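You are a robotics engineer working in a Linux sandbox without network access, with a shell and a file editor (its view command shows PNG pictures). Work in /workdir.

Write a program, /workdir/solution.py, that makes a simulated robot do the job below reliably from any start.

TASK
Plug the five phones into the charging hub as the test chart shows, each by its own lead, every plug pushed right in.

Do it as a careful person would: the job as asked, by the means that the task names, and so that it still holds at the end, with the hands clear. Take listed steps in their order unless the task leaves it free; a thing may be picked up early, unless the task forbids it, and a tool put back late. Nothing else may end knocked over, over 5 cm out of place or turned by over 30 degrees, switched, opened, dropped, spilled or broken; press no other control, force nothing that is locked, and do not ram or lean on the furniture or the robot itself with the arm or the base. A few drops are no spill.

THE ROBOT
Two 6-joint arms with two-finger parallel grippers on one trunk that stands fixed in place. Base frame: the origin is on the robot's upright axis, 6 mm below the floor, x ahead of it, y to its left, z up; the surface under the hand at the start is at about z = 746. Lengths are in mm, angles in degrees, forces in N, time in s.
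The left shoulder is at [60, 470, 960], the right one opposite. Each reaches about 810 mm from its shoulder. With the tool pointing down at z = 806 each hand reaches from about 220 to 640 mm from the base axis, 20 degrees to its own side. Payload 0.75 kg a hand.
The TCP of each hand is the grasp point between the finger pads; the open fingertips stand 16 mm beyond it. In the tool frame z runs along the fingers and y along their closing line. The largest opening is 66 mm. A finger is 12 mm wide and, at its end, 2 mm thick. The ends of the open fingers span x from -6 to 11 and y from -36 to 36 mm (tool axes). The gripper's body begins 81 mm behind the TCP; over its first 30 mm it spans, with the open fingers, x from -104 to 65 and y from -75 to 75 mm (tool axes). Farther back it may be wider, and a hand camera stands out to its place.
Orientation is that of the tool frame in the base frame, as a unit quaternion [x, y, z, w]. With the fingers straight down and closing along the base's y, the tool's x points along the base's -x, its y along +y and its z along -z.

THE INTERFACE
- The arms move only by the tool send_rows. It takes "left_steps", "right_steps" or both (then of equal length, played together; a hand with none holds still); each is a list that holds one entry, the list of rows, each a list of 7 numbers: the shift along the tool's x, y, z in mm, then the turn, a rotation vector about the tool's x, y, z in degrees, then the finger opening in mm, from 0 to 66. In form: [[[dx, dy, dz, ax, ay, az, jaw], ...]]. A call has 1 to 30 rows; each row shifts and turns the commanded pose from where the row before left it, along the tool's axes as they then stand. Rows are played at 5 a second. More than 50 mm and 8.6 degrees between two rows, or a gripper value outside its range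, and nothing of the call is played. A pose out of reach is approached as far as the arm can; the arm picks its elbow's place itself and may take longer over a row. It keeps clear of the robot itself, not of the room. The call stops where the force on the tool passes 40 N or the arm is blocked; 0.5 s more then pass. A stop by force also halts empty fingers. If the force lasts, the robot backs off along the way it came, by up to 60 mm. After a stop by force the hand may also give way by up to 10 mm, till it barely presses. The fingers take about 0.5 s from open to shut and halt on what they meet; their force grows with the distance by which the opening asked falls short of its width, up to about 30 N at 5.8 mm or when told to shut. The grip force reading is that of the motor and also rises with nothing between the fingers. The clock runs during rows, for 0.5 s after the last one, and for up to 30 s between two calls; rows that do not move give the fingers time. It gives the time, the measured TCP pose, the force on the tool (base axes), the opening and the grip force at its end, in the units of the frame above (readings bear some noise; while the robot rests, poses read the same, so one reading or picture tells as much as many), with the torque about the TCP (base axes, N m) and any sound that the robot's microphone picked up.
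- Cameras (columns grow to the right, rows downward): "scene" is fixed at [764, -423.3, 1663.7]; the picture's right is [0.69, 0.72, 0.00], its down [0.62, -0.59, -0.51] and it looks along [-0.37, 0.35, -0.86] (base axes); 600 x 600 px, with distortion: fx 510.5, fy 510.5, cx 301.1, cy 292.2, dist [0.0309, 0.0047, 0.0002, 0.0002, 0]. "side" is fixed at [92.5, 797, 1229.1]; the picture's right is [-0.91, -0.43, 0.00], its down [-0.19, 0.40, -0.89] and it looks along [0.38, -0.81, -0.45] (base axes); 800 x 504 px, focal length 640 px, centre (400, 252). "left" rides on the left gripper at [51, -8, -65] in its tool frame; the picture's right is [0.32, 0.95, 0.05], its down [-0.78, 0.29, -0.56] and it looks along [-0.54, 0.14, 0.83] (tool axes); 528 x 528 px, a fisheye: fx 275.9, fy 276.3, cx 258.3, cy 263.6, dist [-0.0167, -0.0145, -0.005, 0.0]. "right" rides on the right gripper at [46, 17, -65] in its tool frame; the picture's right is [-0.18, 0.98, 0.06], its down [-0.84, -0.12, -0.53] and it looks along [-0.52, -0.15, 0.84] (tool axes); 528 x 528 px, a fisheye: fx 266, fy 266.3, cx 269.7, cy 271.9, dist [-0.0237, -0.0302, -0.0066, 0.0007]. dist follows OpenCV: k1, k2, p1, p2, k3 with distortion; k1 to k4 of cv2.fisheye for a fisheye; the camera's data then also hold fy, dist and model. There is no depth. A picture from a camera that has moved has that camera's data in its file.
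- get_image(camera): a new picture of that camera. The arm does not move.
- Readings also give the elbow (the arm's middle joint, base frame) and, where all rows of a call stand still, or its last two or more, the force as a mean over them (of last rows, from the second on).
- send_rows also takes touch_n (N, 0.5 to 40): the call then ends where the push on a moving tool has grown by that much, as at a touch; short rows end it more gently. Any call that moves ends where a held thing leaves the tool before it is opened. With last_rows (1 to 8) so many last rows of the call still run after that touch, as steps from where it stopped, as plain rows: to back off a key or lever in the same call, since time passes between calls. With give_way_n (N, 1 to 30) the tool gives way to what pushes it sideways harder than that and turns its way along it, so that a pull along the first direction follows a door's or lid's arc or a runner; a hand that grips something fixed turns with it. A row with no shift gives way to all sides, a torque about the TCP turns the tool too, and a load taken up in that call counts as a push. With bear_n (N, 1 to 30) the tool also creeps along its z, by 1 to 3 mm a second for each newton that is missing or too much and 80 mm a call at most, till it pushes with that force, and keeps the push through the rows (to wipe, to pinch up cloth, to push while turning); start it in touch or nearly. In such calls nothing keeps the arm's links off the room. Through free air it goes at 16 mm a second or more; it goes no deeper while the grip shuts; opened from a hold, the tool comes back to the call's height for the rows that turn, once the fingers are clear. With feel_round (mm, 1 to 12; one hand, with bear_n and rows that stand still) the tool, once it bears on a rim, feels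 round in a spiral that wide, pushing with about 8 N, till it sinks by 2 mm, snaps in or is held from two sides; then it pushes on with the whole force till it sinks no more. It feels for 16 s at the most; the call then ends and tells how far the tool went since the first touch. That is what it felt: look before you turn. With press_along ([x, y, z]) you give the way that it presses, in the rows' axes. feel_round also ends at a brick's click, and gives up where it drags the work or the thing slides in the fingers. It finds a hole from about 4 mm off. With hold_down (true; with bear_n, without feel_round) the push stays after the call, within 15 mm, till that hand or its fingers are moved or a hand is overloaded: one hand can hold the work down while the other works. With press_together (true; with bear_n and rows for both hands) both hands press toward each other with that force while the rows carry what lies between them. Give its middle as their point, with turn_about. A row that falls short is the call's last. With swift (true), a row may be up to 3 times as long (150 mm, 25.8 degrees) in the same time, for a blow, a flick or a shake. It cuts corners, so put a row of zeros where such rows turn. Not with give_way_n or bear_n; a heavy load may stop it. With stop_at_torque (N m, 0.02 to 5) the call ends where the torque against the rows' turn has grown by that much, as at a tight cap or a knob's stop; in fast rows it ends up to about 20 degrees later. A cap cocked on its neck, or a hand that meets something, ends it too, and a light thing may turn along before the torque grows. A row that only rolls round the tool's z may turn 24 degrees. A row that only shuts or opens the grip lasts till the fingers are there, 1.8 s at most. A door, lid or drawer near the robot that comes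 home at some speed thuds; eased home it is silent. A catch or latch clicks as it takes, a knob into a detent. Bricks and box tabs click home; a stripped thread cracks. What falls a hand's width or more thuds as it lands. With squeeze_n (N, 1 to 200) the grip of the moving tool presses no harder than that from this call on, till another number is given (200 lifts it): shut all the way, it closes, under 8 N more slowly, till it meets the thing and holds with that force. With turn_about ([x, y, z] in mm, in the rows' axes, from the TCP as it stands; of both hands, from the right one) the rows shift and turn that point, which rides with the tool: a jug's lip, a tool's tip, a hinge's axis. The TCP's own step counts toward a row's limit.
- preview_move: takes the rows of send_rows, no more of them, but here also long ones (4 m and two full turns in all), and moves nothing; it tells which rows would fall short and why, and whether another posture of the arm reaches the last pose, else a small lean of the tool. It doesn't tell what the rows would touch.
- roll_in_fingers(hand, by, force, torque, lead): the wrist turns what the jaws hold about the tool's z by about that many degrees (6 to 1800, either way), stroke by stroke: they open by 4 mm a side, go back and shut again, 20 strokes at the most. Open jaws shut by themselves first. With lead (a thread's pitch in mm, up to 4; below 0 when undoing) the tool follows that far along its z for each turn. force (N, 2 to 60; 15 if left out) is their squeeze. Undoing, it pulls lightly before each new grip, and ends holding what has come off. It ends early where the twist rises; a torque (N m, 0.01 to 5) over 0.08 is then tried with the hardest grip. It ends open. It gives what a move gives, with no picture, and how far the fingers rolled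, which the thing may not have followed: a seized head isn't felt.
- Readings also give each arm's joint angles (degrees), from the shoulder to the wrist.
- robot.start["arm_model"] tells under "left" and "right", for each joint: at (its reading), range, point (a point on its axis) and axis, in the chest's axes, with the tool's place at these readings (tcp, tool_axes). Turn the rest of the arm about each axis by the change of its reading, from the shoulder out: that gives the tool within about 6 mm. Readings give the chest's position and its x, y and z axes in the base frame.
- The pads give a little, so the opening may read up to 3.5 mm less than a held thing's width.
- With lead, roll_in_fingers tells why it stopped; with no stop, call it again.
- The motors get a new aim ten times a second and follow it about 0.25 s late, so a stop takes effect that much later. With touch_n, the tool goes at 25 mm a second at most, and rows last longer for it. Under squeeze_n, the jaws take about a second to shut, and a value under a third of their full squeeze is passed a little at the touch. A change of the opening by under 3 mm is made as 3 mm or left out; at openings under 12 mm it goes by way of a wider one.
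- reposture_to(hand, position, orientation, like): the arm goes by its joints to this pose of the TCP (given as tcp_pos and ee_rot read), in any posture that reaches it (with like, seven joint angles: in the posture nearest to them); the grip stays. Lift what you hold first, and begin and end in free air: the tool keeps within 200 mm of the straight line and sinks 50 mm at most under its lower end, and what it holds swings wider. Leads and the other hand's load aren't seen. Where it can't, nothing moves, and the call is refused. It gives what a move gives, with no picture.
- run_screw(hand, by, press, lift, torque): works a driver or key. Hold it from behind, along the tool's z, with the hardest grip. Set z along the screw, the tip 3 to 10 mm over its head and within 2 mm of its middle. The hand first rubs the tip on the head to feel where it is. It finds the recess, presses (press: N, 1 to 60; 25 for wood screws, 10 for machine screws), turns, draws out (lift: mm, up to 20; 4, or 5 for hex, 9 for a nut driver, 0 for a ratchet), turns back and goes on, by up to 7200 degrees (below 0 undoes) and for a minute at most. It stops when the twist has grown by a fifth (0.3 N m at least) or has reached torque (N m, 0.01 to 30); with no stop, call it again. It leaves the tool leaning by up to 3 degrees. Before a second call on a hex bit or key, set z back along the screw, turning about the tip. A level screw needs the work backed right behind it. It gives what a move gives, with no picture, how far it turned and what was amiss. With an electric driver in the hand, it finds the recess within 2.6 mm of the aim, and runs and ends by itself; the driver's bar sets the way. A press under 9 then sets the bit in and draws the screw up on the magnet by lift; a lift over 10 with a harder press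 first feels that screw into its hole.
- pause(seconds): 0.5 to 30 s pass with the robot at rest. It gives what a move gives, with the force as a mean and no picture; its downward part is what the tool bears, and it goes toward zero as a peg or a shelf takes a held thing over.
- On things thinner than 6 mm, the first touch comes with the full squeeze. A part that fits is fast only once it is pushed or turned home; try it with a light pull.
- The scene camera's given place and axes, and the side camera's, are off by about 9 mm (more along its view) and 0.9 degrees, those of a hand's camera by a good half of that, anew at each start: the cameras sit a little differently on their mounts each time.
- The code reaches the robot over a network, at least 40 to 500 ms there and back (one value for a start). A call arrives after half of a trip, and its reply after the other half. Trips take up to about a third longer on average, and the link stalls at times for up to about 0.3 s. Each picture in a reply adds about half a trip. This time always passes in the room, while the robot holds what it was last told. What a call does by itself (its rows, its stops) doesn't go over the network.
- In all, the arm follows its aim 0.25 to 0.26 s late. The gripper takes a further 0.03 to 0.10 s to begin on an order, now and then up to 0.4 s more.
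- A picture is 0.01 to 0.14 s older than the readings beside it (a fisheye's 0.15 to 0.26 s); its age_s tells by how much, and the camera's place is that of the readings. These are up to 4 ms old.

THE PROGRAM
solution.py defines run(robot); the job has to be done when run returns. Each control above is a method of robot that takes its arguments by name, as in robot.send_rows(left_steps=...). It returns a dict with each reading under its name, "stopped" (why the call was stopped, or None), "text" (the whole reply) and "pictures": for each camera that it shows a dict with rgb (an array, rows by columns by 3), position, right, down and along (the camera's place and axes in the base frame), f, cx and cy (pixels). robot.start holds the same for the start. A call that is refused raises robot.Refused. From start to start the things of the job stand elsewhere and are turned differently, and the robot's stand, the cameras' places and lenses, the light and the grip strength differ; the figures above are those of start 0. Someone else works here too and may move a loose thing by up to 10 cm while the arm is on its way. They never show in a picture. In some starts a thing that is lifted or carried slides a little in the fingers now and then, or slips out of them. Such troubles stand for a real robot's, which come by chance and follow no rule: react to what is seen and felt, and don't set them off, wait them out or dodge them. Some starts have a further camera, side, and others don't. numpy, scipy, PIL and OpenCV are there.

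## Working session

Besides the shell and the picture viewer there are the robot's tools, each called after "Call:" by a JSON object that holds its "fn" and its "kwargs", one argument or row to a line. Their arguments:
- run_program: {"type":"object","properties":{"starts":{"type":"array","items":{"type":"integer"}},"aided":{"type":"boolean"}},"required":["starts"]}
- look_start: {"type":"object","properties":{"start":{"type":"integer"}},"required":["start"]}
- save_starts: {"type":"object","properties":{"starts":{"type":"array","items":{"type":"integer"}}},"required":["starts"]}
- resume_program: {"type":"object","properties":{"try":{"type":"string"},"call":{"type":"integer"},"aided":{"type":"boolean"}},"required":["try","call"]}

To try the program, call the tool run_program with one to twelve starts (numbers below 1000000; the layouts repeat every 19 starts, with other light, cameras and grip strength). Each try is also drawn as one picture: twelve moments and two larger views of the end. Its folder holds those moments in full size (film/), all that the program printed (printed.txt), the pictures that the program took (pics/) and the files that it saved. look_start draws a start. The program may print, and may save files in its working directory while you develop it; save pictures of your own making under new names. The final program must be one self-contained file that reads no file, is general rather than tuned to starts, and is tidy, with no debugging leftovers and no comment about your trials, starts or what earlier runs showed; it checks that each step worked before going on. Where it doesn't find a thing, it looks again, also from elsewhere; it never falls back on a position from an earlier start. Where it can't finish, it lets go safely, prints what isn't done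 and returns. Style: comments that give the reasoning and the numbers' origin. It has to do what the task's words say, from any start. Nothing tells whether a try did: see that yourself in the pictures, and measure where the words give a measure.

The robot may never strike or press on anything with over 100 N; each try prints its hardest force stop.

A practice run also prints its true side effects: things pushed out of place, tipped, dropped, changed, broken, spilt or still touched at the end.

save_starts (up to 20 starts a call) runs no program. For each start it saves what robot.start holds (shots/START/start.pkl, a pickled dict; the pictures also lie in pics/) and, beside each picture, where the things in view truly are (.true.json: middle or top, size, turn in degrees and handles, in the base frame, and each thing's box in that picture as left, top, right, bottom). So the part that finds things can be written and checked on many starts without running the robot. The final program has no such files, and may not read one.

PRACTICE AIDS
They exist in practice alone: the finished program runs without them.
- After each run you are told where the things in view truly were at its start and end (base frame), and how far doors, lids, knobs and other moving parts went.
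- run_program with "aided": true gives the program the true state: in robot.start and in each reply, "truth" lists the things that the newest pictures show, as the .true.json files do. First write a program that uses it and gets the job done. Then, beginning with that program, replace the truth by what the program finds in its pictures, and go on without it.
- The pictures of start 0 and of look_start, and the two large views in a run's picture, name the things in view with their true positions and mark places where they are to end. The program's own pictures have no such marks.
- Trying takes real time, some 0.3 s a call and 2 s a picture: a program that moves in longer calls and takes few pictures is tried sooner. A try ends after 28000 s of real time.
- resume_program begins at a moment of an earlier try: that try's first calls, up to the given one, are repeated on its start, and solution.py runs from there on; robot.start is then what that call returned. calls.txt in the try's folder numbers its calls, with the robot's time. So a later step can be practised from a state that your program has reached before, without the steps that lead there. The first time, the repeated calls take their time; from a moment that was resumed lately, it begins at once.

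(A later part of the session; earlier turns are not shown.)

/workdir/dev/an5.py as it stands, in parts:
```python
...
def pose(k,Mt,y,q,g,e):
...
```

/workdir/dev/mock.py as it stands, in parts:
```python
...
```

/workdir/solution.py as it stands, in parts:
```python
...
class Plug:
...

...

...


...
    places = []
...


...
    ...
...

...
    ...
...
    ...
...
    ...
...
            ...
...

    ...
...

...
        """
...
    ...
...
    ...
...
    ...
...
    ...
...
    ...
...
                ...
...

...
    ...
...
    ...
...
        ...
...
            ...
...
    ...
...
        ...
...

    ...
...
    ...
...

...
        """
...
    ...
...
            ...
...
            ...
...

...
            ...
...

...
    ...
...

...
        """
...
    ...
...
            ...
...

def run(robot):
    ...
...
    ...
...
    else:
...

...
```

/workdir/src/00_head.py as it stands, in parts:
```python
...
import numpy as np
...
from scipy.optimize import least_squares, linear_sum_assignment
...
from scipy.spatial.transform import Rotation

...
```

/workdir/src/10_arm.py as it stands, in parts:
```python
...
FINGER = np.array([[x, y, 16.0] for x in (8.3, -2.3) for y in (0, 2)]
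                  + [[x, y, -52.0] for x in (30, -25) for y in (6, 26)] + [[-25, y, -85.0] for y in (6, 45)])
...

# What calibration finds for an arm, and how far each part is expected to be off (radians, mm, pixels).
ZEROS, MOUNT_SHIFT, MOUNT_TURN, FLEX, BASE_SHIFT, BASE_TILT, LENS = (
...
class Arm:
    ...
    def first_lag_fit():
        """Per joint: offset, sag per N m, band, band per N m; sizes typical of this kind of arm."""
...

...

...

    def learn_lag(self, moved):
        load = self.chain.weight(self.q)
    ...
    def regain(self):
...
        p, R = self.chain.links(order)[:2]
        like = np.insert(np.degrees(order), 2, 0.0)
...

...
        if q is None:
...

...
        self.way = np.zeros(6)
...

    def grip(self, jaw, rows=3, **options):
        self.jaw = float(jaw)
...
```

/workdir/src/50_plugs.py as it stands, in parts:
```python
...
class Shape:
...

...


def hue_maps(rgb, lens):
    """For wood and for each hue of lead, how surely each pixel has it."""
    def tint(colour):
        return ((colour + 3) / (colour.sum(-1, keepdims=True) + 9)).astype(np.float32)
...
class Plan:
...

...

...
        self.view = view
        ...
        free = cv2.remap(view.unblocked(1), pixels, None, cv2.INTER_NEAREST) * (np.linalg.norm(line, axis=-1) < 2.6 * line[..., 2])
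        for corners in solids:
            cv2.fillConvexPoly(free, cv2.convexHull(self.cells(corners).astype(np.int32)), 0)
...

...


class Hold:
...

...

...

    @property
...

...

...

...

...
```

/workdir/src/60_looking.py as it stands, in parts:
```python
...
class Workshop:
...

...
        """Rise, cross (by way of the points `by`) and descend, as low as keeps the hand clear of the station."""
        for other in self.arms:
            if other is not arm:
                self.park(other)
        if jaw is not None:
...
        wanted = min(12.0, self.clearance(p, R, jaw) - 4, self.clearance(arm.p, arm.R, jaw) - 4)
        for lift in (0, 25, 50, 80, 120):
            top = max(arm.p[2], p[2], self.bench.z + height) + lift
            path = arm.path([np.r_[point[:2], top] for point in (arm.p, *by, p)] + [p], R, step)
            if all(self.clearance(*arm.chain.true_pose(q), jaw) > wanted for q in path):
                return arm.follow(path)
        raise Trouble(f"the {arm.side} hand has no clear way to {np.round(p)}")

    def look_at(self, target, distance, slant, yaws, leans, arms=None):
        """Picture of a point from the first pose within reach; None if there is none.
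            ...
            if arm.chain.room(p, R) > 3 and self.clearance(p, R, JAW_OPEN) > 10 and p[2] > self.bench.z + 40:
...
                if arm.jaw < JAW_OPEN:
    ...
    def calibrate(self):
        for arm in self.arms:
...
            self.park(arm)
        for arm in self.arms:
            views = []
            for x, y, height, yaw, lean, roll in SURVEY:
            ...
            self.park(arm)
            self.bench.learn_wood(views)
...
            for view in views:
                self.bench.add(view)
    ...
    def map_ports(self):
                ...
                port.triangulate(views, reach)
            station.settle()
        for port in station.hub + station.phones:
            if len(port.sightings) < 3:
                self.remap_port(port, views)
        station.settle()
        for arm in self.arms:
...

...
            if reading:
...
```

```bash
cd /workdir && python3 - <<'E'
s=open('src/10_arm.py').read()
s=s.replace("""        return np.radians([[0, 0, 0.3, 0], [0, -0.09, 0.25, 0.05], [0, -0.1, 0.3, 0.07],
                           [0, -0.3, 0.15, 0], [0, -0.3, 0.2, 0], [0, 0, 0.25, 0]])""","""        return np.radians([[0, 0, 0.25, 0], [0, -0.14, 0.2, 0.05], [0, -0.18, 0.2, 0.06],
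                           [0, -0.5, 0.15, 0], [0, -0.4, 0.12, 0], [0, 0, 0.3, 0]])""")
s=s.replace('''"""After a stop the robot's order is unknown; reposture_to sets it to a known pose."""''','''"""At the start and after a stop the robot's order is unknown; reposture_to sets it to a known pose."""''')
s=s.replace("""        order = self.q + self.lag(self.q, np.zeros(6))
        p, R = self.chain.links(order)[:2]""","""        order = self.at_ease()
        p, R = self.chain.links(order)[:2]""")
s=s.replace("""    def learn_lag(self, moved):""",'''    def at_ease(self):
        """The order under which the arm stays where it is and presses on nothing."""
        return self.q + self.lag(self.q, np.zeros(6))

    def learn_lag(self, moved):''')
s=s.replace("""    def grip(self, jaw""",'''    def press(self, p, R, point, force, along):
        """Bend the joints' springs so that a point of the tool, about to move `along`, exerts this force."""
        q = self.chain.true_solve(p, R, self.q)
        if q is None:
            raise Trouble(f"the {self.side} arm is at the end of its reach")
        J = self.chain.jacobian(self.q + self.chain.errors[ZEROS], self.p + self.R @ point)
        self.way = np.clip(np.linalg.solve(J, np.r_[along, 0, 0, 0]) / np.radians(0.02), -1, 1)
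        order = q + self.lag(q, self.way) + J[:3].T @ force / 1000 / STIFFNESS
        self.play([(self.order + order) / 2] + [order] * 3)

    def relax(self):
        self.way = np.zeros(6)
        self.play([(self.order + self.at_ease()) / 2, self.at_ease()])

    def grip(self, jaw''')
s=s.replace("# What calibration finds","STIFFNESS = np.array([78.0, 270, 250, 52, 80, 20])      # of the joints, N m a radian; measured by pressing\n\n# What calibration finds")
s=s.replace("for y in (6, 45)])\n\nSTIFF","for y in (6, 45)])\nSTIFF")
open('src/10_arm.py','w').write(s)
s=open('src/00_head.py').read()
s=s.replace("from scipy import ndimage, special\n","from scipy import special\n").replace("from scipy.spatial.transform","from scipy.spatial import ConvexHull\nfrom scipy.spatial.transform")
open('src/00_head.py','w').write(s)
s=open('src/60_looking.py').read()
s=s.replace("""        for arm in self.arms:
            self.park(arm)
        for arm in self.arms:
            views = []""","""        for arm in self.arms:
            arm.regain()
            self.park(arm)
        for arm in self.arms:
            views = []""")
s=s.replace("""            self.bench.learn_wood(views)
""","""            self.bench.learn_wood(views)
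            self.bench.learn_white(views)
""")
s=s.replace("""        station.settle()

    def remap_port""","""        station.settle()
        for arm in self.arms:
            self.bench.learn_white([view for view in self.bench.views if view.side == arm.side])

    def remap_port""")
s=s.rstrip()+'''

    def read_wiring(self):
        """(lead colour, hub port, phone port) for each line of the chart, once two pictures of it agree."""
        station, readings = self.station, []
        phones = read_phone_colours(station)
        if phones is None:
            raise Trouble("the phones' colours could not be told apart")
        for y in (0, -60, -30, -110, 50, -160, 100, 150):
            view = self.look_at(station.at(290, y, 170), 380, 55, station.yaw + np.radians([0, 10, -10, 20, -20]), (25, 30))
            reading = view and read_chart(view, station)
            if reading:
                lines, icons = reading
                if lines in readings:
                    station.chart_span = icons - 160, icons + 280       # the card's edges and 25 mm more
                    return [(lead, port, station.phones[phones.index(phone)])
                            for (lead, phone), port in zip(lines, station.hub)]
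                readings.append(lines)
        raise Trouble("the chart could not be read")


'''
open('src/60_looking.py','w').write(s)
s=open('src/50_plugs.py').read()
s=s.replace("def __init__(self, view, station, centre, reach):","def __init__(self, view, centre, reach, solids):").replace("np.r_[centre[:2], station.origin[2] + self.HEIGHT]","centre").replace("in station.solids():","in solids:")
s=s.replace("    HEIGHT, HALF = 4.0, 40      # the height of a lying plug's middle; half the side of a plug's stencil","    HALF = 42       # half the side of a plug's stencil")
s=s.replace('''

def hue_maps''','''
    def edges(self, eye):
        """Runs of three points, about 4 mm long, on the edges that face the eye; and the part each is on."""
        runs, owners = [], []
        for part, (middle, size, radius) in enumerate(self.parts):
            half = size / 2 - radius
            for k, *signs in itertools.product(range(3), (-1, 1), (-1, 1)):
                others = [axis for axis in range(3) if axis != k]
                facing = (eye - middle)[others] * signs - half[others]
                if facing.max() > 0 and half[k] > 1:
                    count = max(1, round(half[k] / 2))
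                    # A rounded edge shows as a line along its middle, or where the sight line grazes it.
                    outward = unit(np.ones(2) if facing.min() > 0 else np.abs(facing[::-1]))
                    points = np.empty((3 * count, 3))
                    points[:, k] = np.linspace(-half[k], half[k], 3 * count + 2)[1:-1]
                    points[:, others] = (half[others] + radius * outward) * signs
                    runs.extend((points + middle).reshape(-1, 3, 3))
                    owners += [part] * count
        return np.array(runs), np.array(owners)


def hue_maps''')
s+='''def hidden(points, eye, corners):
    """Which points the convex solid with these corners hides from the eye."""
    planes = ConvexHull(corners).equations
    outside, slope = planes[:, :3] @ eye + planes[:, 3], (points - eye) @ planes[:, :3].T + 1e-12
    crossing = -outside / slope
    return np.where(slope < 0, crossing, 0).max(-1) < np.minimum(np.where(slope > 0, crossing, 1).min(-1), 1)


class Hold:
    """A plug between an arm's fingers: its middle and axes in the tool frame."""

    # How far it may sit from where it was meant to: along, across, up (mm); roll, pitch, yaw. The pads fix
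    # three of these; in their own plane it can slide and pivot.
    PLAY = np.r_[1.5, 0.5, 0.8, np.radians([2.0, 2.5, 1.5])]

    def __init__(self, arm, shape, centre, axes):
        self.arm, self.shape, self.centre, self.axes = arm, shape, centre, axes

    @property
    def tip(self):
        return self.centre + self.axes @ self.shape.tip

    def tool_pose(self, centre, axes):
        """Where the tool has to be for the plug to have this pose."""
        R = axes @ self.axes.T
        return centre - R @ self.centre, R

    def at_port(self, port, tip):
        """The tool's pose with the plug in line with a port and its tip at this place of the port's frame."""
        return self.tool_pose(port.centre + port.axes @ (tip - self.shape.tip), port.axes)

    def changed(self, change):
        return Hold(self.arm, self.shape, self.centre + self.axes @ change[:3], self.axes @ turn(change[3:]))

    def contrast(self, view, sigma):
        """A function that gives, for small changes of this pose, the picture's contrast across each visible edge."""
        eye, eye_axes = view.chain.mount()
        own_eye = (eye - self.centre) @ self.axes
        runs, owners = self.shape.edges(own_eye)
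        covered = np.zeros(runs.shape[:2], bool)
        for part, corners in zip((0, 2, None), self.shape.corners()):
            covered |= hidden(runs, own_eye, corners) & (owners != part)[:, None]
        for sense in (1, -1):
            covered |= hidden(self.centre + runs @ self.axes.T, eye, (FINGER + [0, view.width / 2, 0]) * [1, sense, 1])
        runs = runs[covered.sum(1) < 2]
        rgb = blur(view.rgb.astype(np.float32), sigma)
        slopes = [cv2.Scharr(rgb, -1, *axis, scale=1 / 32) for axis in ((1, 0), (0, 1))]

        def across(changes):
            points = changes[:, None, :3] + runs.reshape(-1, 3) @ Rotation.from_rotvec(-changes[:, 3:]).as_matrix()
            pixels = view.lens.project((points - own_eye) @ (self.axes.T @ eye_axes)).astype(np.float32)
            gx, gy = (cv2.remap(slope, pixels, None, cv2.INTER_CUBIC).reshape(len(changes), -1, 3, 3).mean(2) for slope in slopes)
            along = unit(pixels[:, 2::3] - pixels[:, ::3] + 1e-6)
            return np.linalg.norm(gx * along[..., 1:] - gy * along[..., :1], axis=-1)

        return across if len(runs) >= 6 else lambda changes: np.zeros((len(changes), 1))

    def measured(self, view):
        """The hold that the picture shows, and how clear its edges are.

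        Random poses are tried and drawn in round the best of them (the cross-entropy method), first on a blurred
        picture, and starting from several pitches in case the plug has pivoted.
        """
        chance, results = np.random.default_rng(0), []
        for pitch, width in ((0, 0.7), (0, 2.0), (-0.25, 2.0), (0.25, 2.0)):
            total = np.array([0, 0, 0, 0, pitch, 0.0])
            for sigma, spread in ((1.2 * width, [width, 0.7, width, 0.7, width, 0.7]), (0.7, 0.5)):
                across = self.changed(total).contrast(view, sigma)
                mean, covariance = np.zeros(6), np.diag((self.PLAY * spread) ** 2)
                for _ in range(10):
                    changes = chance.multivariate_normal(mean, covariance, 200)
                    # Square roots let faint edges count beside strong ones; the prior allows for a slip.
                    score = np.sqrt(across(changes)).mean(1) - 0.02 * np.log1p(((total + changes) / self.PLAY) ** 2).sum(1)
                    best = changes[np.argsort(-score)[:30]]
                    mean, covariance = best.mean(0), 0.75 * np.cov(best.T) + 0.25 * covariance
                total = total + mean
            results.append((score.max(), total))
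        clarity, total = max(results, key=lambda result: result[0])
        print('fit', [round(float(r[0]), 2) for r in results], total[:3], np.degrees(total[3:]))  #DBG
        return self.changed(total), clarity


'''
open('src/50_plugs.py','w').write(s)
E
cat > build.sh <<'E'
#!/bin/bash
# usage: build.sh [extra files...]  -> development build;  build.sh final -> final program
cd /workdir
if [ "$1" = final ]; then cat src/*.py | grep -v '#DBG' > solution.py; else cat src/*.py "$@" dev/harness.py > solution.py; fi
python3 -m py_compile solution.py
E
cat > src/70_job.py <<'E'
# ---------------------------------------------------------------- the job

LYING = 4.0         # height of a lying plug's middle
STANDOFF = 22.0     # a plug is lined up this far in front of its port
# Where to try next after meeting the rim (across, up). A nose goes in from up to about 1 mm off.
RETRIES = [(0, 0), (0, 0), (0, 1.2), (0, -1.2), (1.4, 0), (-1.4, 0), (1.3, 1.8), (-1.3, -1.8), (-1.3, 1.8), (1.3, -1.8)]


class Plug:
    """One end of a lead and the port it belongs in."""

    def __init__(self, colour, shape, port):
        self.colour, self.hue, self.shape, self.port = colour, HUES[colour], shape, port
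        self.name = f"the {shape.kind} {colour} plug"
        self.mate = self.centre = self.shade = None
        self.yaw, self.seated, self.failures = 0.0, False, 0

    def seated_centre(self):
        return self.port.centre - self.port.axes[:, 0] * self.shape.length / 2


def strongest(sightings, count):
    """The places where most pictures agree on a plug: the best sighting of each and its median shade."""
    places = []
    while sightings and len(places) < count:
        groups = [[other for other in sightings if np.linalg.norm(other.centre - one.centre) < 10] for one in sightings]
        group = max(groups, key=lambda group: sum((one.fit - 0.5) ** 3 for one in group))
        best = max(group, key=lambda one: one.fit)
        if best.fit > 0.62:
            places.append((best, np.median([one.shade for one in group])))
        sightings = [one for one in sightings if one not in group]
    return places


class Job(Workshop):
    def __init__(self, robot):
        super().__init__(robot)
        self.plugs, self.shapes = [], []
        self.hold = None

    # -------- finding plugs

    def on_bench(self, point):
        return np.r_[point[:2], self.bench.z + LYING]

    def plan(self, view, centre, reach):
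        seated = [plug.seated_centre() + (CORNERS * [50, 24, 14]) @ plug.port.axes.T for plug in self.plugs if plug.seated]
        return Plan(view, self.on_bench(centre), reach, self.station.solids() + seated)

    def look_down(self, target, yaw, distance=165):
        """From as steeply above as can be, and along `yaw` if possible, so that a plug hides nothing beside it."""
        for farther, leans in ((0, (-10, 0)), (50, (-10, 0)), (0, (10, 20)), (50, (10, 20, 30, 40))):
            radial = [np.arctan2(*(target - arm.chain.points[1])[1::-1]) for arm in self.arms]
            view = self.look_at(target, distance + farther, 15, [yaw, yaw / 2, 0.0] + sorted(radial, key=abs), leans)
            if view:
                return view
        return None

    def sweep(self, first):
        """Pictures that between them cover the bench round the station, the nearest to `first` first."""
        spots = [self.station.at(x, side * y, LYING) for side in (1, -1) for x, y in
                 ((-110, 60), (-90, 200), (10, 210), (-50, 350), (80, 300), (190, 300), (60, 440), (200, 440), (120, 560))]
        for spot in sorted(spots, key=lambda spot: np.linalg.norm(spot - first)):
            view = abs(spot[1]) < 560 and self.look_down(spot, 0.0, 230)
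            if view:
                yield self.plan(view, spot, 170)

    def take_stock(self):
        """Find all ten plugs while they lie free. Of two colourless ones the brighter is the white one."""
        plans = (self.plan(view, view.eye + 200 * view.axes[:, 2], 220) for view in self.bench.views[:2 * len(SURVEY)])
        sightings = [one for plan in plans for one in plan.sightings(self.shapes, set(HUES.values()))]
        further = self.sweep(self.station.at(200, 0, 0))
        white = np.mean([arm.lens.white[1] / arm.lens.wood[1] for arm in self.arms])
        for plug in self.plugs:
            plug.shade = 1.1 * white * LEAD_COLOURS[plug.colour][1]
        while True:
            # Half hidden, a wide plug can pass for a slim one.
            wide = [one for one in sightings if one.shape.kind == "wide"]
            sound = [one for one in sightings if one in wide or not any(
                other.fit > one.fit and np.linalg.norm(other.centre - one.centre) < 9 for other in wide)]
            for hue, shape in itertools.product(set(HUES.values()), self.shapes):
                alike = [plug for plug in self.plugs if plug.hue == hue and plug.shape is shape]
                places = strongest([one for one in sound if one.hue == hue and one.shape is shape], len(alike))
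                unlike = np.log(np.outer([shade for _, shade in places], [1 / plug.shade for plug in alike])) ** 2
                for k, j in zip(*linear_sum_assignment(unlike)):
                    alike[j].centre, alike[j].yaw, alike[j].shade = places[k][0].centre, places[k][0].yaw, places[k][1]
            plan = None if all(plug.centre is not None for plug in self.plugs) else next(further, None)
            if plan is None:
                return
            sightings += plan.sightings(self.shapes, set(HUES.values()))

    def spot(self, plug, plan):
        """Note where this picture shows the plug; False if it does not."""
        def doubt(other, one):
            moved = 250.0 if other.centre is None else min(np.linalg.norm(one.centre - other.centre), 250.0)
            return (np.log(one.shade / other.shade) / 0.15) ** 2 + (moved / 100) ** 2

        alike = [other for other in self.plugs if other.hue == plug.hue and other.shape is plug.shape and not other.seated]
        print('spot', plug.name, [(o.shape.kind, round(o.fit, 2), round(float(o.shade / plug.shade), 2), o.centre[:2].round(1), round(np.degrees(o.yaw))) for o in plan.sightings(self.shapes, [plug.hue])])  #DBG
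        found = [one for one in plan.sightings(self.shapes, [plug.hue]) if one.shape is plug.shape and one.fit > 0.55
                 and 0.55 < one.shade / plug.shade < 2.2 and min(alike, key=lambda other: doubt(other, one)) is plug]
        if found:
            best = max(found, key=lambda one: one.fit - 0.01 * doubt(plug, one))
            plug.centre, plug.yaw = best.centre, best.yaw
        return bool(found)

    def find(self, plug):
        """A fresh picture from right above the plug, wherever it lies now."""
        further = self.sweep(plug.port.centre if plug.centre is None else plug.centre)
        while True:
            for turned in (0.0, 0.6, -0.6) if plug.centre is not None else ():
                target = plug.centre
                view = self.look_down(target, plug.yaw + turned)
                plan = view and self.plan(view, target, 130)
                if not (plan and self.spot(plug, plan)):
                    break
                if np.linalg.norm(plug.centre - target) < 30:
                    return plan
            if not any(self.spot(plug, plan) for plan in further):
                raise Trouble(f"{plug.name} was not found")

    # -------- planning

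    def grasp(self, arm, shape, centre, yaw, lean, twist=0, roll=0):
        """Tool pose that takes a lying plug by its sides with the fingertips on the bench, and the hold it gives.

        Angles in degrees. Closing, the fingers turn the plug through a small `twist` or `roll`.
        """
        R = tool_axes(yaw + np.radians(twist), np.radians(lean), np.radians(roll))
        tips = (FINGER[:4] + [0, shape.width / 2 + 3, 0])
        tips = np.r_[tips, tips * [1, -1, 1]] @ R.T
        p = np.r_[centre[:2] - tips.mean(0)[:2], centre[2] - LYING - tips[:, 2].min()]
        middle = (centre + (shape.height / 2 - LYING) * UP - p) @ R * [1, 0, 1]
        return p, R, Hold(arm, shape, middle, tool_axes(np.pi * (abs(twist) > 90), np.radians(lean)).T)

    def room_at_port(self, hold, port):
        """The arm's room for pushing the plug in as it is held; below 0 if that cannot be done."""
        poses = [hold.at_port(port, [x, 0, 0]) for x in (-STANDOFF, hold.shape.nose + 4)]
        fingertip = ((FINGER[:4] - hold.centre) @ hold.axes)[:, 0].max()
        lean = np.degrees(np.arctan2(hold.axes[2, 0], -hold.axes[0, 0]))
        if not 8 < lean < 48 or fingertip > hold.shape.length / 2 - 2 or self.clearance(*poses[0], 30) < 2:
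            return -90.0
        return min(hold.arm.chain.room(*pose) for pose in poses)

    def merit(self, p, R, hold, lean, twist, roll):
        """How good a grasp is; below 0 if the arm does not reach or the hand would touch the station."""
        gap = min(self.clearance(p + height * UP, R, hold.shape.width + 12) for height in (0, 30))
        room = -90.0 if gap < 2 else min(hold.arm.chain.room(p + height * UP, R) for height in (0, 40))
        skew = abs((twist + 90) % 180 - 90)
        return -1.0 if room < 1.5 else 50 + min(room, 8) + min(gap, 8) - 0.2 * abs(lean - 31) - 0.6 * (skew + abs(roll))

    def direct_grasp(self, plug, centre, yaw, twists=(0, 10, -10, 20, -20)):
        """The best grasp after which the same hand can push the plug in; None if there is none."""
        options = []
        for arm, lean in itertools.product(self.arms, (31, 25, 37, 19, 13)):
            room = self.room_at_port(self.grasp(arm, plug.shape, centre, yaw, lean)[2], plug.port)
            for twist in twists if room > 5 else ():
                grasp = self.grasp(arm, plug.shape, centre, yaw, lean, twist)
                merit = self.merit(*grasp, lean, twist, 0)
                if merit > 0:
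                    options.append((merit + min(room, 12), grasp))
        return max(options, key=lambda option: option[0], default=(0, None))[1]

    def resting_places(self, plug, hold):
        """Where this hand can lay the plug so that a direct grasp follows, the handiest first: (centre, yaw)."""
        bend = plug.centre - 200 * heading(plug.yaw)[:, 0]     # the cable will trail toward about here
        options = []
        for x, y, yaw in itertools.product(range(270, 600, 30), range(-450, 430, 30), np.radians(range(-75, 76, 25))):
            centre = self.on_bench([x, y])
            local = self.station.local(centre)
            in_front = abs(local[1]) < 170 and local[0] > -85      # seated plugs stand out 45 mm from the hub
            taut = plug.mate.seated and np.linalg.norm(centre - plug.mate.port.centre) > 330
            if not in_front and not taut and self.station.clearance(centre[None]) > 55:
                trail = np.arctan2(*(centre - bend)[1::-1])
                effort = (np.linalg.norm(centre - plug.centre) + 0.7 * np.linalg.norm(centre - plug.port.centre)
                          + 40 * abs(wrap(yaw - trail)) + 25 * yaw ** 2 + max(0, 310 - x))
                options.append((effort, centre, yaw))
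        takers = [(arm, lean) for arm in self.arms for lean in (31, 19)
                  if self.room_at_port(self.grasp(arm, plug.shape, plug.centre, 0.0, lean)[2], plug.port) > 5]
        for _, centre, yaw in sorted(options, key=lambda option: option[0]):
            p, R = hold.tool_pose(centre, heading(yaw))
            # The stiff cable may turn the plug once it is let go, so the next grasp needs some leeway.
            if self.clearance(p, R, 30) > 4 and hold.arm.chain.room(p, R) > 3 and any(
                    all(self.merit(*self.grasp(arm, plug.shape, centre, yaw + turned, lean), 31, 0, 0) > 63
                        for turned in (-0.35, 0.35)) for arm, lean in takers):
                yield centre, yaw

    def fetching_grasp(self, plug):
        """Any grasp that brings the plug to a resting place, and some such places."""
        options = []
        for arm, lean, twist, flip, roll in itertools.product(
                self.arms, (45, 40, 30, 20, 10, 0, -10, -20, -30), (0, 13, -13, 26, -26), (0, 180), (0, 12, -12, 24, -24)):
            grasp = self.grasp(arm, plug.shape, plug.centre, plug.yaw, lean, twist + flip, roll)
            options.append((self.merit(*grasp, lean, twist, roll) - flip / 60, grasp))
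        for merit, grasp in sorted(options, key=lambda option: -option[0])[:8]:
            places = list(itertools.islice(self.resting_places(plug, grasp[2]), 40)) if merit > 0 else None
            if places:
                return grasp, places
        raise Trouble(f"{plug.name} lies out of reach")

    def freest(self, places):
        """Look at the places and choose an early one with bare wood under and beside the plug."""
        target = np.mean([centre for centre, _ in places[:10]], 0)
        view = self.look_down(target, places[0][1], 210)
        if view is None:
            return places[0]
        wood = hue_maps(blur(view.rgb.astype(np.float32), 0.7), view.lens)["wood"] * view.unblocked()
        bare = [view.sample(wood, plane_grid(centre, *heading(yaw).T[:2], 30, 24, 1.0)).mean() for centre, yaw in places]
        return places[np.argmax(np.array(bare) - 0.001 * np.arange(len(places)))]

    # -------- handling

    @staticmethod
    def finger_gaps(plug, plan):
        """How far to the plug's left and right a fingertip may come down without enclosing a neighbour."""
        axes, gaps = heading(plug.yaw), []
        for side in (1, -1):
            points = plane_grid(plug.centre + side * (plug.shape.width / 2 + 9) * axes[:, 1], side * axes[:, 1], axes[:, 0], 6, 7, 1.0)
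            bare = cv2.remap(plan.maps["wood"] + plan.maps[plug.hue] * 0 + 1 - plan.known, plan.cells(points).astype(np.float32), None, cv2.INTER_LINEAR)
            free = 3 + np.r_[bare.mean(0)[1:] < 0.75, True].argmax()
            gaps.append(np.clip(free / 2 - 1, 3.0, 6.0))
        return gaps

    def pick(self, plug, grasp, plan):
        p, R, hold = grasp
        arm, shape = hold.arm, plug.shape
        left, right = self.finger_gaps(plug, plan)
        p = p + heading(plug.yaw)[:, 1] * (left - right) / 2
        opening = shape.width + left + right + 18 * abs(R[:, 1] @ heading(plug.yaw)[:, 0])
        self.travel(arm, p + 35 * UP, R, jaw=opening)
        below = self.plan(arm.look(), plug.centre, 0)
        middle = np.s_[Plan.HALF:-Plan.HALF, Plan.HALF:-Plan.HALF]
        print('pick', arm.side, 'gaps', left, right, 'hue', below.maps[plug.hue][middle].mean(), below.known[middle].mean(), 'q', np.degrees(arm.q).round())  #DBG
        if below.known[middle].mean() - below.maps[plug.hue][middle].mean() > 0.55:
            raise Trouble(f"{plug.name} has been moved")
        aim = p.copy()
        for _ in range(3):
            arm.move(aim + 12 * UP, R, step=8)
            miss = (arm.p - p) * [1, 1, 0]
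            print('   above', (arm.p - p) @ heading(plug.yaw))  #DBG
            if np.linalg.norm(miss) < 0.3 * min(left, right):
                break
            aim -= 0.6 * miss
            arm.move(aim + 30 * UP, R, step=10)
        for _ in range(3):
            aim[2] -= 0.8
            arm.move(aim, R, step=4)
            print('   down', (arm.p - p) @ heading(plug.yaw), arm.force)  #DBG
            if arm.p[2] < p[2] + 0.6:
                break
        arm.grip(0, rows=6)
        print('   shut', (arm.p - p) @ heading(plug.yaw), arm.width, shape.width)  #DBG
        if not -2.6 < arm.width - shape.width < 0.7:        # the pads give by about 1 mm
            arm.grip(opening)
            raise Trouble(f"{plug.name} was not gripped cleanly")
        hold.centre += (p - arm.p) @ R * [1, 0, 1]
        self.hold = hold
        arm.move(p + 35 * UP, R, step=12)

    def carry(self, p, R, height):
        """Round the front of the rack and the hub, so that the trailing cable is not laid over them."""
        arm, station = self.hold.arm, self.station
        (_, hub), (_, rack) = station.boxes()
        here, there = station.local(arm.p), station.local(p)
        posts = [(x, side * y) for side in (1, -1) for x, y in ((5, rack[1] + 30), (-70, hub[1] + 10))]
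        by = [station.at(x, y, 0) for x, y in sorted(posts, key=lambda post: post[1] * np.sign(there[1] - here[1]))
              if min(here[1], there[1]) < y < max(here[1], there[1])
              and x < here[0] + (there[0] - here[0]) * (y - here[1]) / (there[1] - here[1])]
        self.travel(arm, p, R, height, by, step=22)
        if arm.width < self.hold.shape.width - 4:
            raise Trouble("the plug slipped out of the fingers")

    def let_go(self):
        arm, self.hold = self.hold.arm, None
        arm.relax()
        arm.grip(max(arm.width + 11, 24), rows=4)
        arm.move(arm.p + 35 * UP, arm.R, step=12)

    def put_down(self, plug, centre, yaw):
        p, R = self.hold.tool_pose(centre + UP, heading(yaw))
        self.carry(p + 25 * UP, R, 70)
        self.hold.arm.move(p, R, step=8)
        plug.centre, plug.yaw = centre, yaw
        self.let_go()

    def tip_in(self, port):
        arm = self.hold.arm
        return (arm.p + arm.R @ self.hold.tip - port.centre) @ port.axes

    def line_up(self, port, across):
        """Bring the tip just short of the port. The joints stick, so a miss is mended by a fresh run-up."""
        hold, aim = self.hold, np.array(across, float)
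        for _ in range(4):
            hold.arm.move(*hold.at_port(port, [-13, *aim]), step=5)
            hold.arm.move(*hold.at_port(port, [-2, *aim]), step=2.5)
            miss = self.tip_in(port)[1:] - across
            print('   lined', self.tip_in(port))  #DBG
            if np.abs(miss).max() < 0.55:
                return
            aim -= 0.5 * miss

    def push(self, port, across):
        """Push ever harder along the port's axis; True once the plug has snapped home.

        Side forces keep the tip on its line while it is outside. Once the nose is in (it enters 2 to 3 mm freely),
        the socket guides it, and the side forces felt are cancelled instead, so that it does not jam.
        """
        hold, arm, home = self.hold, self.hold.arm, self.hold.shape.nose
        idle, side, snapped = arm.force @ port.axes, np.zeros(2), False
        for force in (2, 4, 6, 8, 10, 12, 14, 16, 18, 20, 23, 26, 29, 32):
            before = self.tip_in(port)
            inside = before[0] > 1.7
            if inside:
                across = before[1:]
                side = np.clip(0.7 * side + 0.3 * (arm.force @ port.axes - idle)[1:], -4, 4)
            elif force > 12:
                return False
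            else:
                side = np.clip(side + 1.5 * (across - before[1:]), -4, 4)
            arm.press(*hold.at_port(port, [before[0], *across]), hold.tip, port.axes @ [force, *side], port.axes[:, 0])
            depth = self.tip_in(port)[0]
            print('   push', force, self.tip_in(port), side, arm.force @ port.axes - idle, np.degrees(turn_vector(arm.R @ hold.axes @ port.axes.T)), arm.width)  #DBG
            if snapped and depth - before[0] < 0.5:
                return depth > home - 2.5
            snapped = snapped or "snap" in arm.reply["text"]
            if not snapped and depth > home + 3:       # the plug is sliding or tipping in the fingers
                return False
        return snapped

    def insert(self, plug):
        port, arm = plug.port, self.hold.arm
        self.carry(*self.hold.at_port(port, [-STANDOFF, 0, 0]), port.centre[2] - self.bench.z + 50)
        for across in RETRIES:
            self.hold, clarity = self.hold.measured(arm.look())
            if arm.width < plug.shape.width - 4 or self.room_at_port(self.hold, port) < 1.5:
                raise Trouble(f"{plug.name} has shifted in the fingers")
            self.line_up(port, across)
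            if self.push(port, across):
                plug.seated = True
                return self.let_go()
            arm.relax()
            arm.move(*self.hold.at_port(port, [-STANDOFF, *self.tip_in(port)[1:]]), step=4)
        raise Trouble(f"{plug.name} does not go into {port.name}")

    def connect(self, plug):
        """Pick the plug up and push it in; if no hand can do both, first lay it where one can."""
        for _ in range(4):
            plan = self.find(plug)
            grasp = self.direct_grasp(plug, plug.centre, plug.yaw)
            if grasp:
                self.pick(plug, grasp, plan)
                return self.insert(plug)
            grasp, places = self.fetching_grasp(plug)
            place = self.freest(places)
            print('fetch', plug.name, place[0], np.degrees(place[1]), 'tool z', grasp[1][:, 2] @ heading(plug.yaw))  #DBG
            self.pick(plug, grasp, plan)
            self.put_down(plug, *place)
        raise Trouble(f"{plug.name} does not stay where it can be taken")

    def recover(self, plug):
        """After a mishap: lay down what is still held, and lift the hands."""
        if self.hold:
            arm = self.hold.arm
            plug.centre = self.on_bench(arm.p + arm.R @ self.hold.centre)
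            plug.yaw = np.arctan2(*(arm.R @ self.hold.axes)[1::-1, 0])
            try:
                place = next(self.resting_places(plug, self.hold), None) if arm.width > 2 else None
                if place:
                    self.put_down(plug, *place)
            finally:
                if self.hold:
                    self.let_go()
        for arm in self.arms:
            if arm.p[2] < self.bench.z + 40:
                arm.move(arm.p + 35 * UP, arm.R, step=12)

    def prepare(self):
        self.calibrate()
        self.find_station()
        self.map_ports()
        self.shapes = [Shape(self.station.hub), Shape(self.station.phones)]
        for colour, *ports in self.read_wiring():
            wide, slim = (Plug(colour, shape, port) for shape, port in zip(self.shapes, ports))
            wide.mate, slim.mate = slim, wide
            self.plugs += [wide, slim]
        self.take_stock()
        for plug in self.plugs: print(plug.name, plug.port.name, plug.centre, round(np.degrees(plug.yaw)), plug.shade)  #DBG

    def order(self):
        """Hub ends first, as the phones' cables will hang over the hub; of them, first those that cross fewest ports.

        The phone ends follow in reverse, since the cable laid last lies on top.
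        """
        def ports_crossed(plug):
            place = self.station.hub.index(plug.port)
            return 5 if plug.centre is None else place if self.station.local(plug.centre)[1] > 0 else 4 - place

        wide = sorted(self.plugs[::2], key=ports_crossed)
        return wide + [plug.mate for plug in wide[::-1]]

    def work(self):
        order = self.order()
        for _ in range(3):
            for plug in order:
                for _ in range(2):
                    if not plug.seated:
                        snapshot(self); print('=====', plug.name)  #DBG
                        self.attempt(plug)

    def attempt(self, plug):
        for step in (self.connect, self.recover, self.recover):
            try:
                return step(plug)
            except Trouble as trouble:
                print(f"Trying again: {trouble}.")


def run(robot):
    job = Job(robot)
    try:
        job.prepare()
        job.work()
    except Trouble as trouble:
        print(f"Stopping: {trouble}.")
    for arm in job.arms:
        job.park(arm)
    left = [plug.name for plug in job.plugs if not plug.seated]
    if left or not job.plugs:
        print("Not plugged in: " + (", ".join(left) or "any lead") + ".")
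    else:
        print("All five phones are plugged in as the chart shows.")
E
python3 - <<'E'
s=open('/workdir/src/60_looking.py').read()
i=s.index("    def travel(");j=s.index("    def look_at(")
s=s[:i]+'''    def travel(self, arm, p, R, height=0.0, by=(), step=30.0, jaw=None):
        """Rise, cross (by way of the points `by`) and descend, as low as keeps the hand clear of the station."""
        for other in self.arms:
            if other is not arm:
                self.park(other)
        if jaw is not None:
            arm.jaw = float(jaw)
        jaw = arm.jaw or arm.width
        wanted = min(12.0, self.clearance(p, R, jaw) - 4, self.clearance(arm.p, arm.R, jaw) - 4)
        for lift in (0, 25, 50, 80, 120):
            top = max(arm.p[2], p[2], self.bench.z + height) + lift
            path = arm.path([np.r_[point[:2], top] for point in (arm.p, *by, p)] + [p], R, step)
            if all(self.clearance(*arm.chain.true_pose(q), jaw) > wanted for q in path):
                return arm.follow(path)
        raise Trouble(f"the {arm.side} hand has no clear way to {np.round(p)}")

'''+s[j:]
s=s.replace("self.travel(arm, p, R, height=65)","self.travel(arm, p, R, height=100)")
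open('/workdir/src/60_looking.py','w').write(s)
E
./build.sh && cat dev/t9.py | head -20
```

```text
from replay import *
from tr import truth
S=load_src()
class R0:pass
for s in range(19):
    r=R0();r.start=pickle.load(open(f'/workdir/shots/{s}/start.pkl','rb'));T=truth(s)
    ch={k:S.Chain(r.start,k) for k in('left','right')}
    ph=[t for t in T.values() if 'phone' in t['name']]
    if not ph:print(s,'nophone');continue
    ph=ph[0];yaw=np.radians(ph['yaw']+90);Z=S.heading(yaw);sc=ph['size'][1]/135;z=T['wide red plug']['foot_top_z'][0]
    idx=['pink','black','green','purple','orange'].index(ph['name'].split()[0])
    c=np.array(ph['centre'])+Z@[0,(idx-2)*ph['size'][1]*.6,0];c[2]=z
    out=[]
    for k,(col,pi) in enumerate(zip('red white blue yellow grey'.split(),[1,0,3,2,4])):
        for kind in('wide','slim'):
            t=T.get(f'{kind} {col} plug')
            if t is None:continue
            port=c+Z@([-132-16,(2-k)*56,25] if kind=='wide' else [-66*sc-15,(2-pi)*81*sc,69])
            def room(a,p,y,l):
                R=S.tool_axes(y,np.radians(l));return ch[a].room(np.array(p)-R[:,2]*15,R)
```

```bash
cd /workdir/dev && cat >> replay.py <<'E'
def overlay(S,hold,v,sc=3,half=65):
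    eye,ax=v.chain.mount();runs,own=hold.shape.edges((eye-hold.centre)@hold.axes)
    px=v.lens.project((hold.centre+runs@hold.axes.T-eye)@ax);c=v.lens.project((hold.centre-eye)@ax).round().astype(int)
    im=cv2.resize(gam(v.rgb[c[1]-half:c[1]+half,c[0]-half:c[0]+half]),None,fx=sc,fy=sc,interpolation=cv2.INTER_CUBIC)
    e=(eye-hold.centre)@hold.axes;hid=S.hidden(runs,e,hold.shape.corners()[0])&(own!=0)[:,None]
    for p in px[~hid]:cv2.circle(im,tuple((((p-c+half+.5)*sc-.5)*16).astype(int)),10,(0,255,0),-1,cv2.LINE_AA,4)
    return cv2.rotate(im,cv2.ROTATE_180)
E
cat > t16.py <<'E'
from replay import *
import time
S=load_src();ims=[]
rob=Replay('014_start7');arms,bench,P,T=restore('/workdir/runs/014_start7/snap_89.pkl',rob)
for run,ns,k,lean in [('008_start7',(8,10,12),0,30),('014_start7',(5,12),0,30),('016_start7',(7,11),1,35)]:
    rob=Replay(run);shape=S.Shape(P[5*k:5*k+5])
    for v in views_of(S,rob,arms):
        if v.n in ns:
            h=S.Job.grasp(None,arms[0],shape,np.zeros(3),0,lean)[2];t=time.time();h,c=h.measured(v);print(time.time()-t,h.tip);ims.append(overlay(S,h,v))
mont(ims,4,'/workdir/v/a.png',1,None)
E
python3 t16.py
cat > t17.py <<'E'
from replay import *
from tr import truth
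from mock import Mock
import time
S=load_src()
for s in map(int,sys.argv[1:]):
    J=S.Job(Mock(S,s));T=truth(s)
    ph=[t for t in T.values() if 'phone' in t['name']][0];yaw=np.radians(ph['yaw']+90);Z=S.heading(yaw);sc=ph['size'][1]/135;z=T['wide red plug']['foot_top_z'][0]
    idx=['pink','black','green','purple','orange'].index(ph['name'].split()[0])
    c=np.array(ph['centre'])+Z@[-66*sc-65,(idx-2)*ph['size'][1]*.6,0];c[2]=z;J.bench.z=z
    st=J.station=S.Station.__new__(S.Station);st.origin=c;st.yaw=yaw;st.chart_span=(-226,240)
    st.hub=[S.Port('h','wide',st.at(0,(2-k)*55,25),yaw) for k in range(5)];st.phones=[S.Port('p','slim',st.at(65,(2-k)*81*sc,66.6*sc),yaw) for k in range(5)]
    J.shapes=[S.Shape(st.hub),S.Shape(st.phones)];out=[];t0=time.time()
    for k,(col,pi) in enumerate(zip('red white blue yellow grey'.split(),[1,0,3,2,4])):
        a,b=S.Plug(col,J.shapes[0],st.hub[k]),S.Plug(col,J.shapes[1],st.phones[pi]);a.mate,b.mate=b,a
        for p in(a,b):
            t=T.get(f'{p.shape.kind} {col} plug')
            if t is None:continue
            p.centre=J.on_bench(t['centre']);p.yaw=np.radians(t['yaw']+90)
            g=J.direct_grasp(p,p.centre,p.yaw)
            def d(g):
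                e=S.Rotation.from_matrix(S.heading(p.yaw).T@g[1]@np.diag([-1,1,-1])).as_euler('ZXY',degrees=True).round();return f'{g[2].arm.side[0]}{-e[2]:.0f}'+(f't{e[0]:.0f}' if e[0] else '')+(f'r{e[1]:.0f}' if e[1] else '')
            if g:out.append(d(g))
            else:
                try:g,pl=J.fetching_grasp(p);out.append(f'[{p.shape.kind[0]}{col[0]} {d(g)}>{pl[0][0][0]:.0f},{pl[0][0][1]:.0f},{np.degrees(pl[0][1]):.0f} n{len(pl)}]')
                except S.Trouble as e:out.append(f'!!!{e} {p.centre} {st.local(p.centre)} {t["yaw"]+90}')
            p.seated=True
    print(s,c[:2].round(),' '.join(out),round(time.time()-t0),flush=True)
E
(python3 t17.py 0 2 4 6 8 10 12 14 16 18 > /tmp/a & python3 t17.py 1 3 5 7 9 11 13 15 17 > /tmp/b; wait; cat /tmp/a /tmp/b)
```

```text
fit [3.38, 3.38, 3.31, 3.43] [ 4.47 -0.08  0.19] [ 0.1  -0.36 -1.16]
0.24930071830749512 [-21.26  -0.53  27.58]
fit [4.32, 4.32, 4.06, 4.19] [ 5.25  0.07 -0.17] [ 1.79 -0.16 -0.23]
0.2533595561981201 [-21.72  -0.02  28.36]
fit [3.96, 3.92, 3.99, 3.99] [ 4.81  0.25 -0.14] [ 1.01 -1.42  0.27]
0.24276447296142578 [-21.6    0.35  27.68]
fit [3.79, 3.79, 3.88, 3.87] [ 4.59  0.19 -0.02] [ 1.04 -1.26  0.21]
0.2597630023956299 [-21.44   0.26  27.52]
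fit [3.79, 3.8, 3.92, 3.87] [ 4.64  0.23 -0.14] [ 0.69 -0.74  0.34]
0.24484658241271973 [-21.33   0.36  27.83]
fit [3.54, 3.49, 3.56, 3.48] [ 2.64 -0.49  0.63] [ -0.17 -18.66  -0.93]
0.19202709197998047 [-17.29  -0.77  21.75]
fit [4.04, 4.04, 2.91, 4.36] [13.85 -0.51  4.64] [-0.58 23.41 -0.26]
0.17485499382019043 [-20.83  -0.63  35.3 ]
0 [439. -53.] l31 l31 l19 l31 [wb r30t180r-12>450,-270,-50 n40] r31 [wy l40>330,90,25 n40] [sy l30>360,120,50 n40] r31t10 [sg r45>570,-330,50 n40] 5
2 [432. -20.] l31 l19t-10 l31 l31 r31 r31 [wy l30>330,90,25 n40] l37 r31 3
4 [453. -48.] l31 l31 l31 l31 [wb r30t180r-12>420,-270,-50 n40] r31 [wy l30>360,0,-25 n40] [sy l20>360,30,0 n40] [wg r-0r12>540,-330,0 n40] r19 5
6 [443. -78.] l31 l31 l31 l31 [wb r30t180>480,-360,-50 n40] [sb r20t180>540,-360,0 n40] [wy l45r12>360,0,-25 n40] [sy l45>360,0,-25 n40] r19 r31 4
8 [ 442. -168.] l37 [sr l40r-12>450,30,25 n40] [ww l30>390,60,25 n40] l37 r31 r37 [wy l30>450,30,25 n40] [sy l30>450,30,25 n40] r25 r25 6
10 [467.  54.] l31 l25t-20 l31 l37 r37 r25 l31 l31 r31 r31 0
12 [463. -42.] l31 l31 l31 l19t-20 r31 r31 [wy l40>360,30,0 n40] [sy l30>360,120,50 n40] r25 r25 4
14 [416. -52.] l31 l31 l31 l25 r31 r31 [wy l30>330,0,-25 n40] [sy l20>330,0,-25 n40] r31 r37 3
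16 [397. -72.] l31 l31 l25 l31 r31t20 r31 [wy l40>300,-30,-50 n40] [sy l30>360,120,50 n40] r37 r25 3
18 [407. -33.] l31 l37 l25 [sw l20r-12>540,240,0 n40] r19 r37 l37t-10 [sy l30r-12>420,180,-75 n40] r31 r31 2
1 [441. -36.] l13 l13t-20 l31 l31 r31 r37 [wy l30>360,30,0 n40] l37 r19 r37 3
3 [378. -27.] l31 l37 l31 l25t-20 r31 r31 [wy l40>270,60,0 n40] l31 r31 r31 3
5 [483.  28.] l31 l31 l31 l13t-10 r31 r31 [wy l30>390,60,25 n40] l37t10 r31 r31 3
7 [434.  74.] l31 l31 l31 l37 [wb r20>330,-30,0 n40] r31 l25 l31 r37t10 r31 2
9 [451. -43.] l31 l31 l25 l31 r31 r31 [wy l30r12>360,0,-25 n40] [sy l30>360,0,-25 n40] r31 r31 3
11 [444.  23.] [wr l20r-24>570,330,0 n40] !!!the slim red plug lies out of reach [665. 264. 752.] [229.1  233.11   4.  ] -29.0 l25 l25 r31 r25 l37 l31 [wg r10t180r-12>570,-270,0 n40] r31 2
13 [386.  70.] l31 l31 l31 [sw l20r-12>480,360,0 n40] r13 l31 l31 r31 r31 1
15 [426. -69.] l25 l25 l31 l31 r25 r25 [wy l40>330,0,-25 n40] [sy l40>360,120,50 n40] r37 r31 4
17 [411. -17.] l31 l31 l31 l31 r31 r31 [wy l30>300,30,-25 n40] l31 r31t10 r31 2
```

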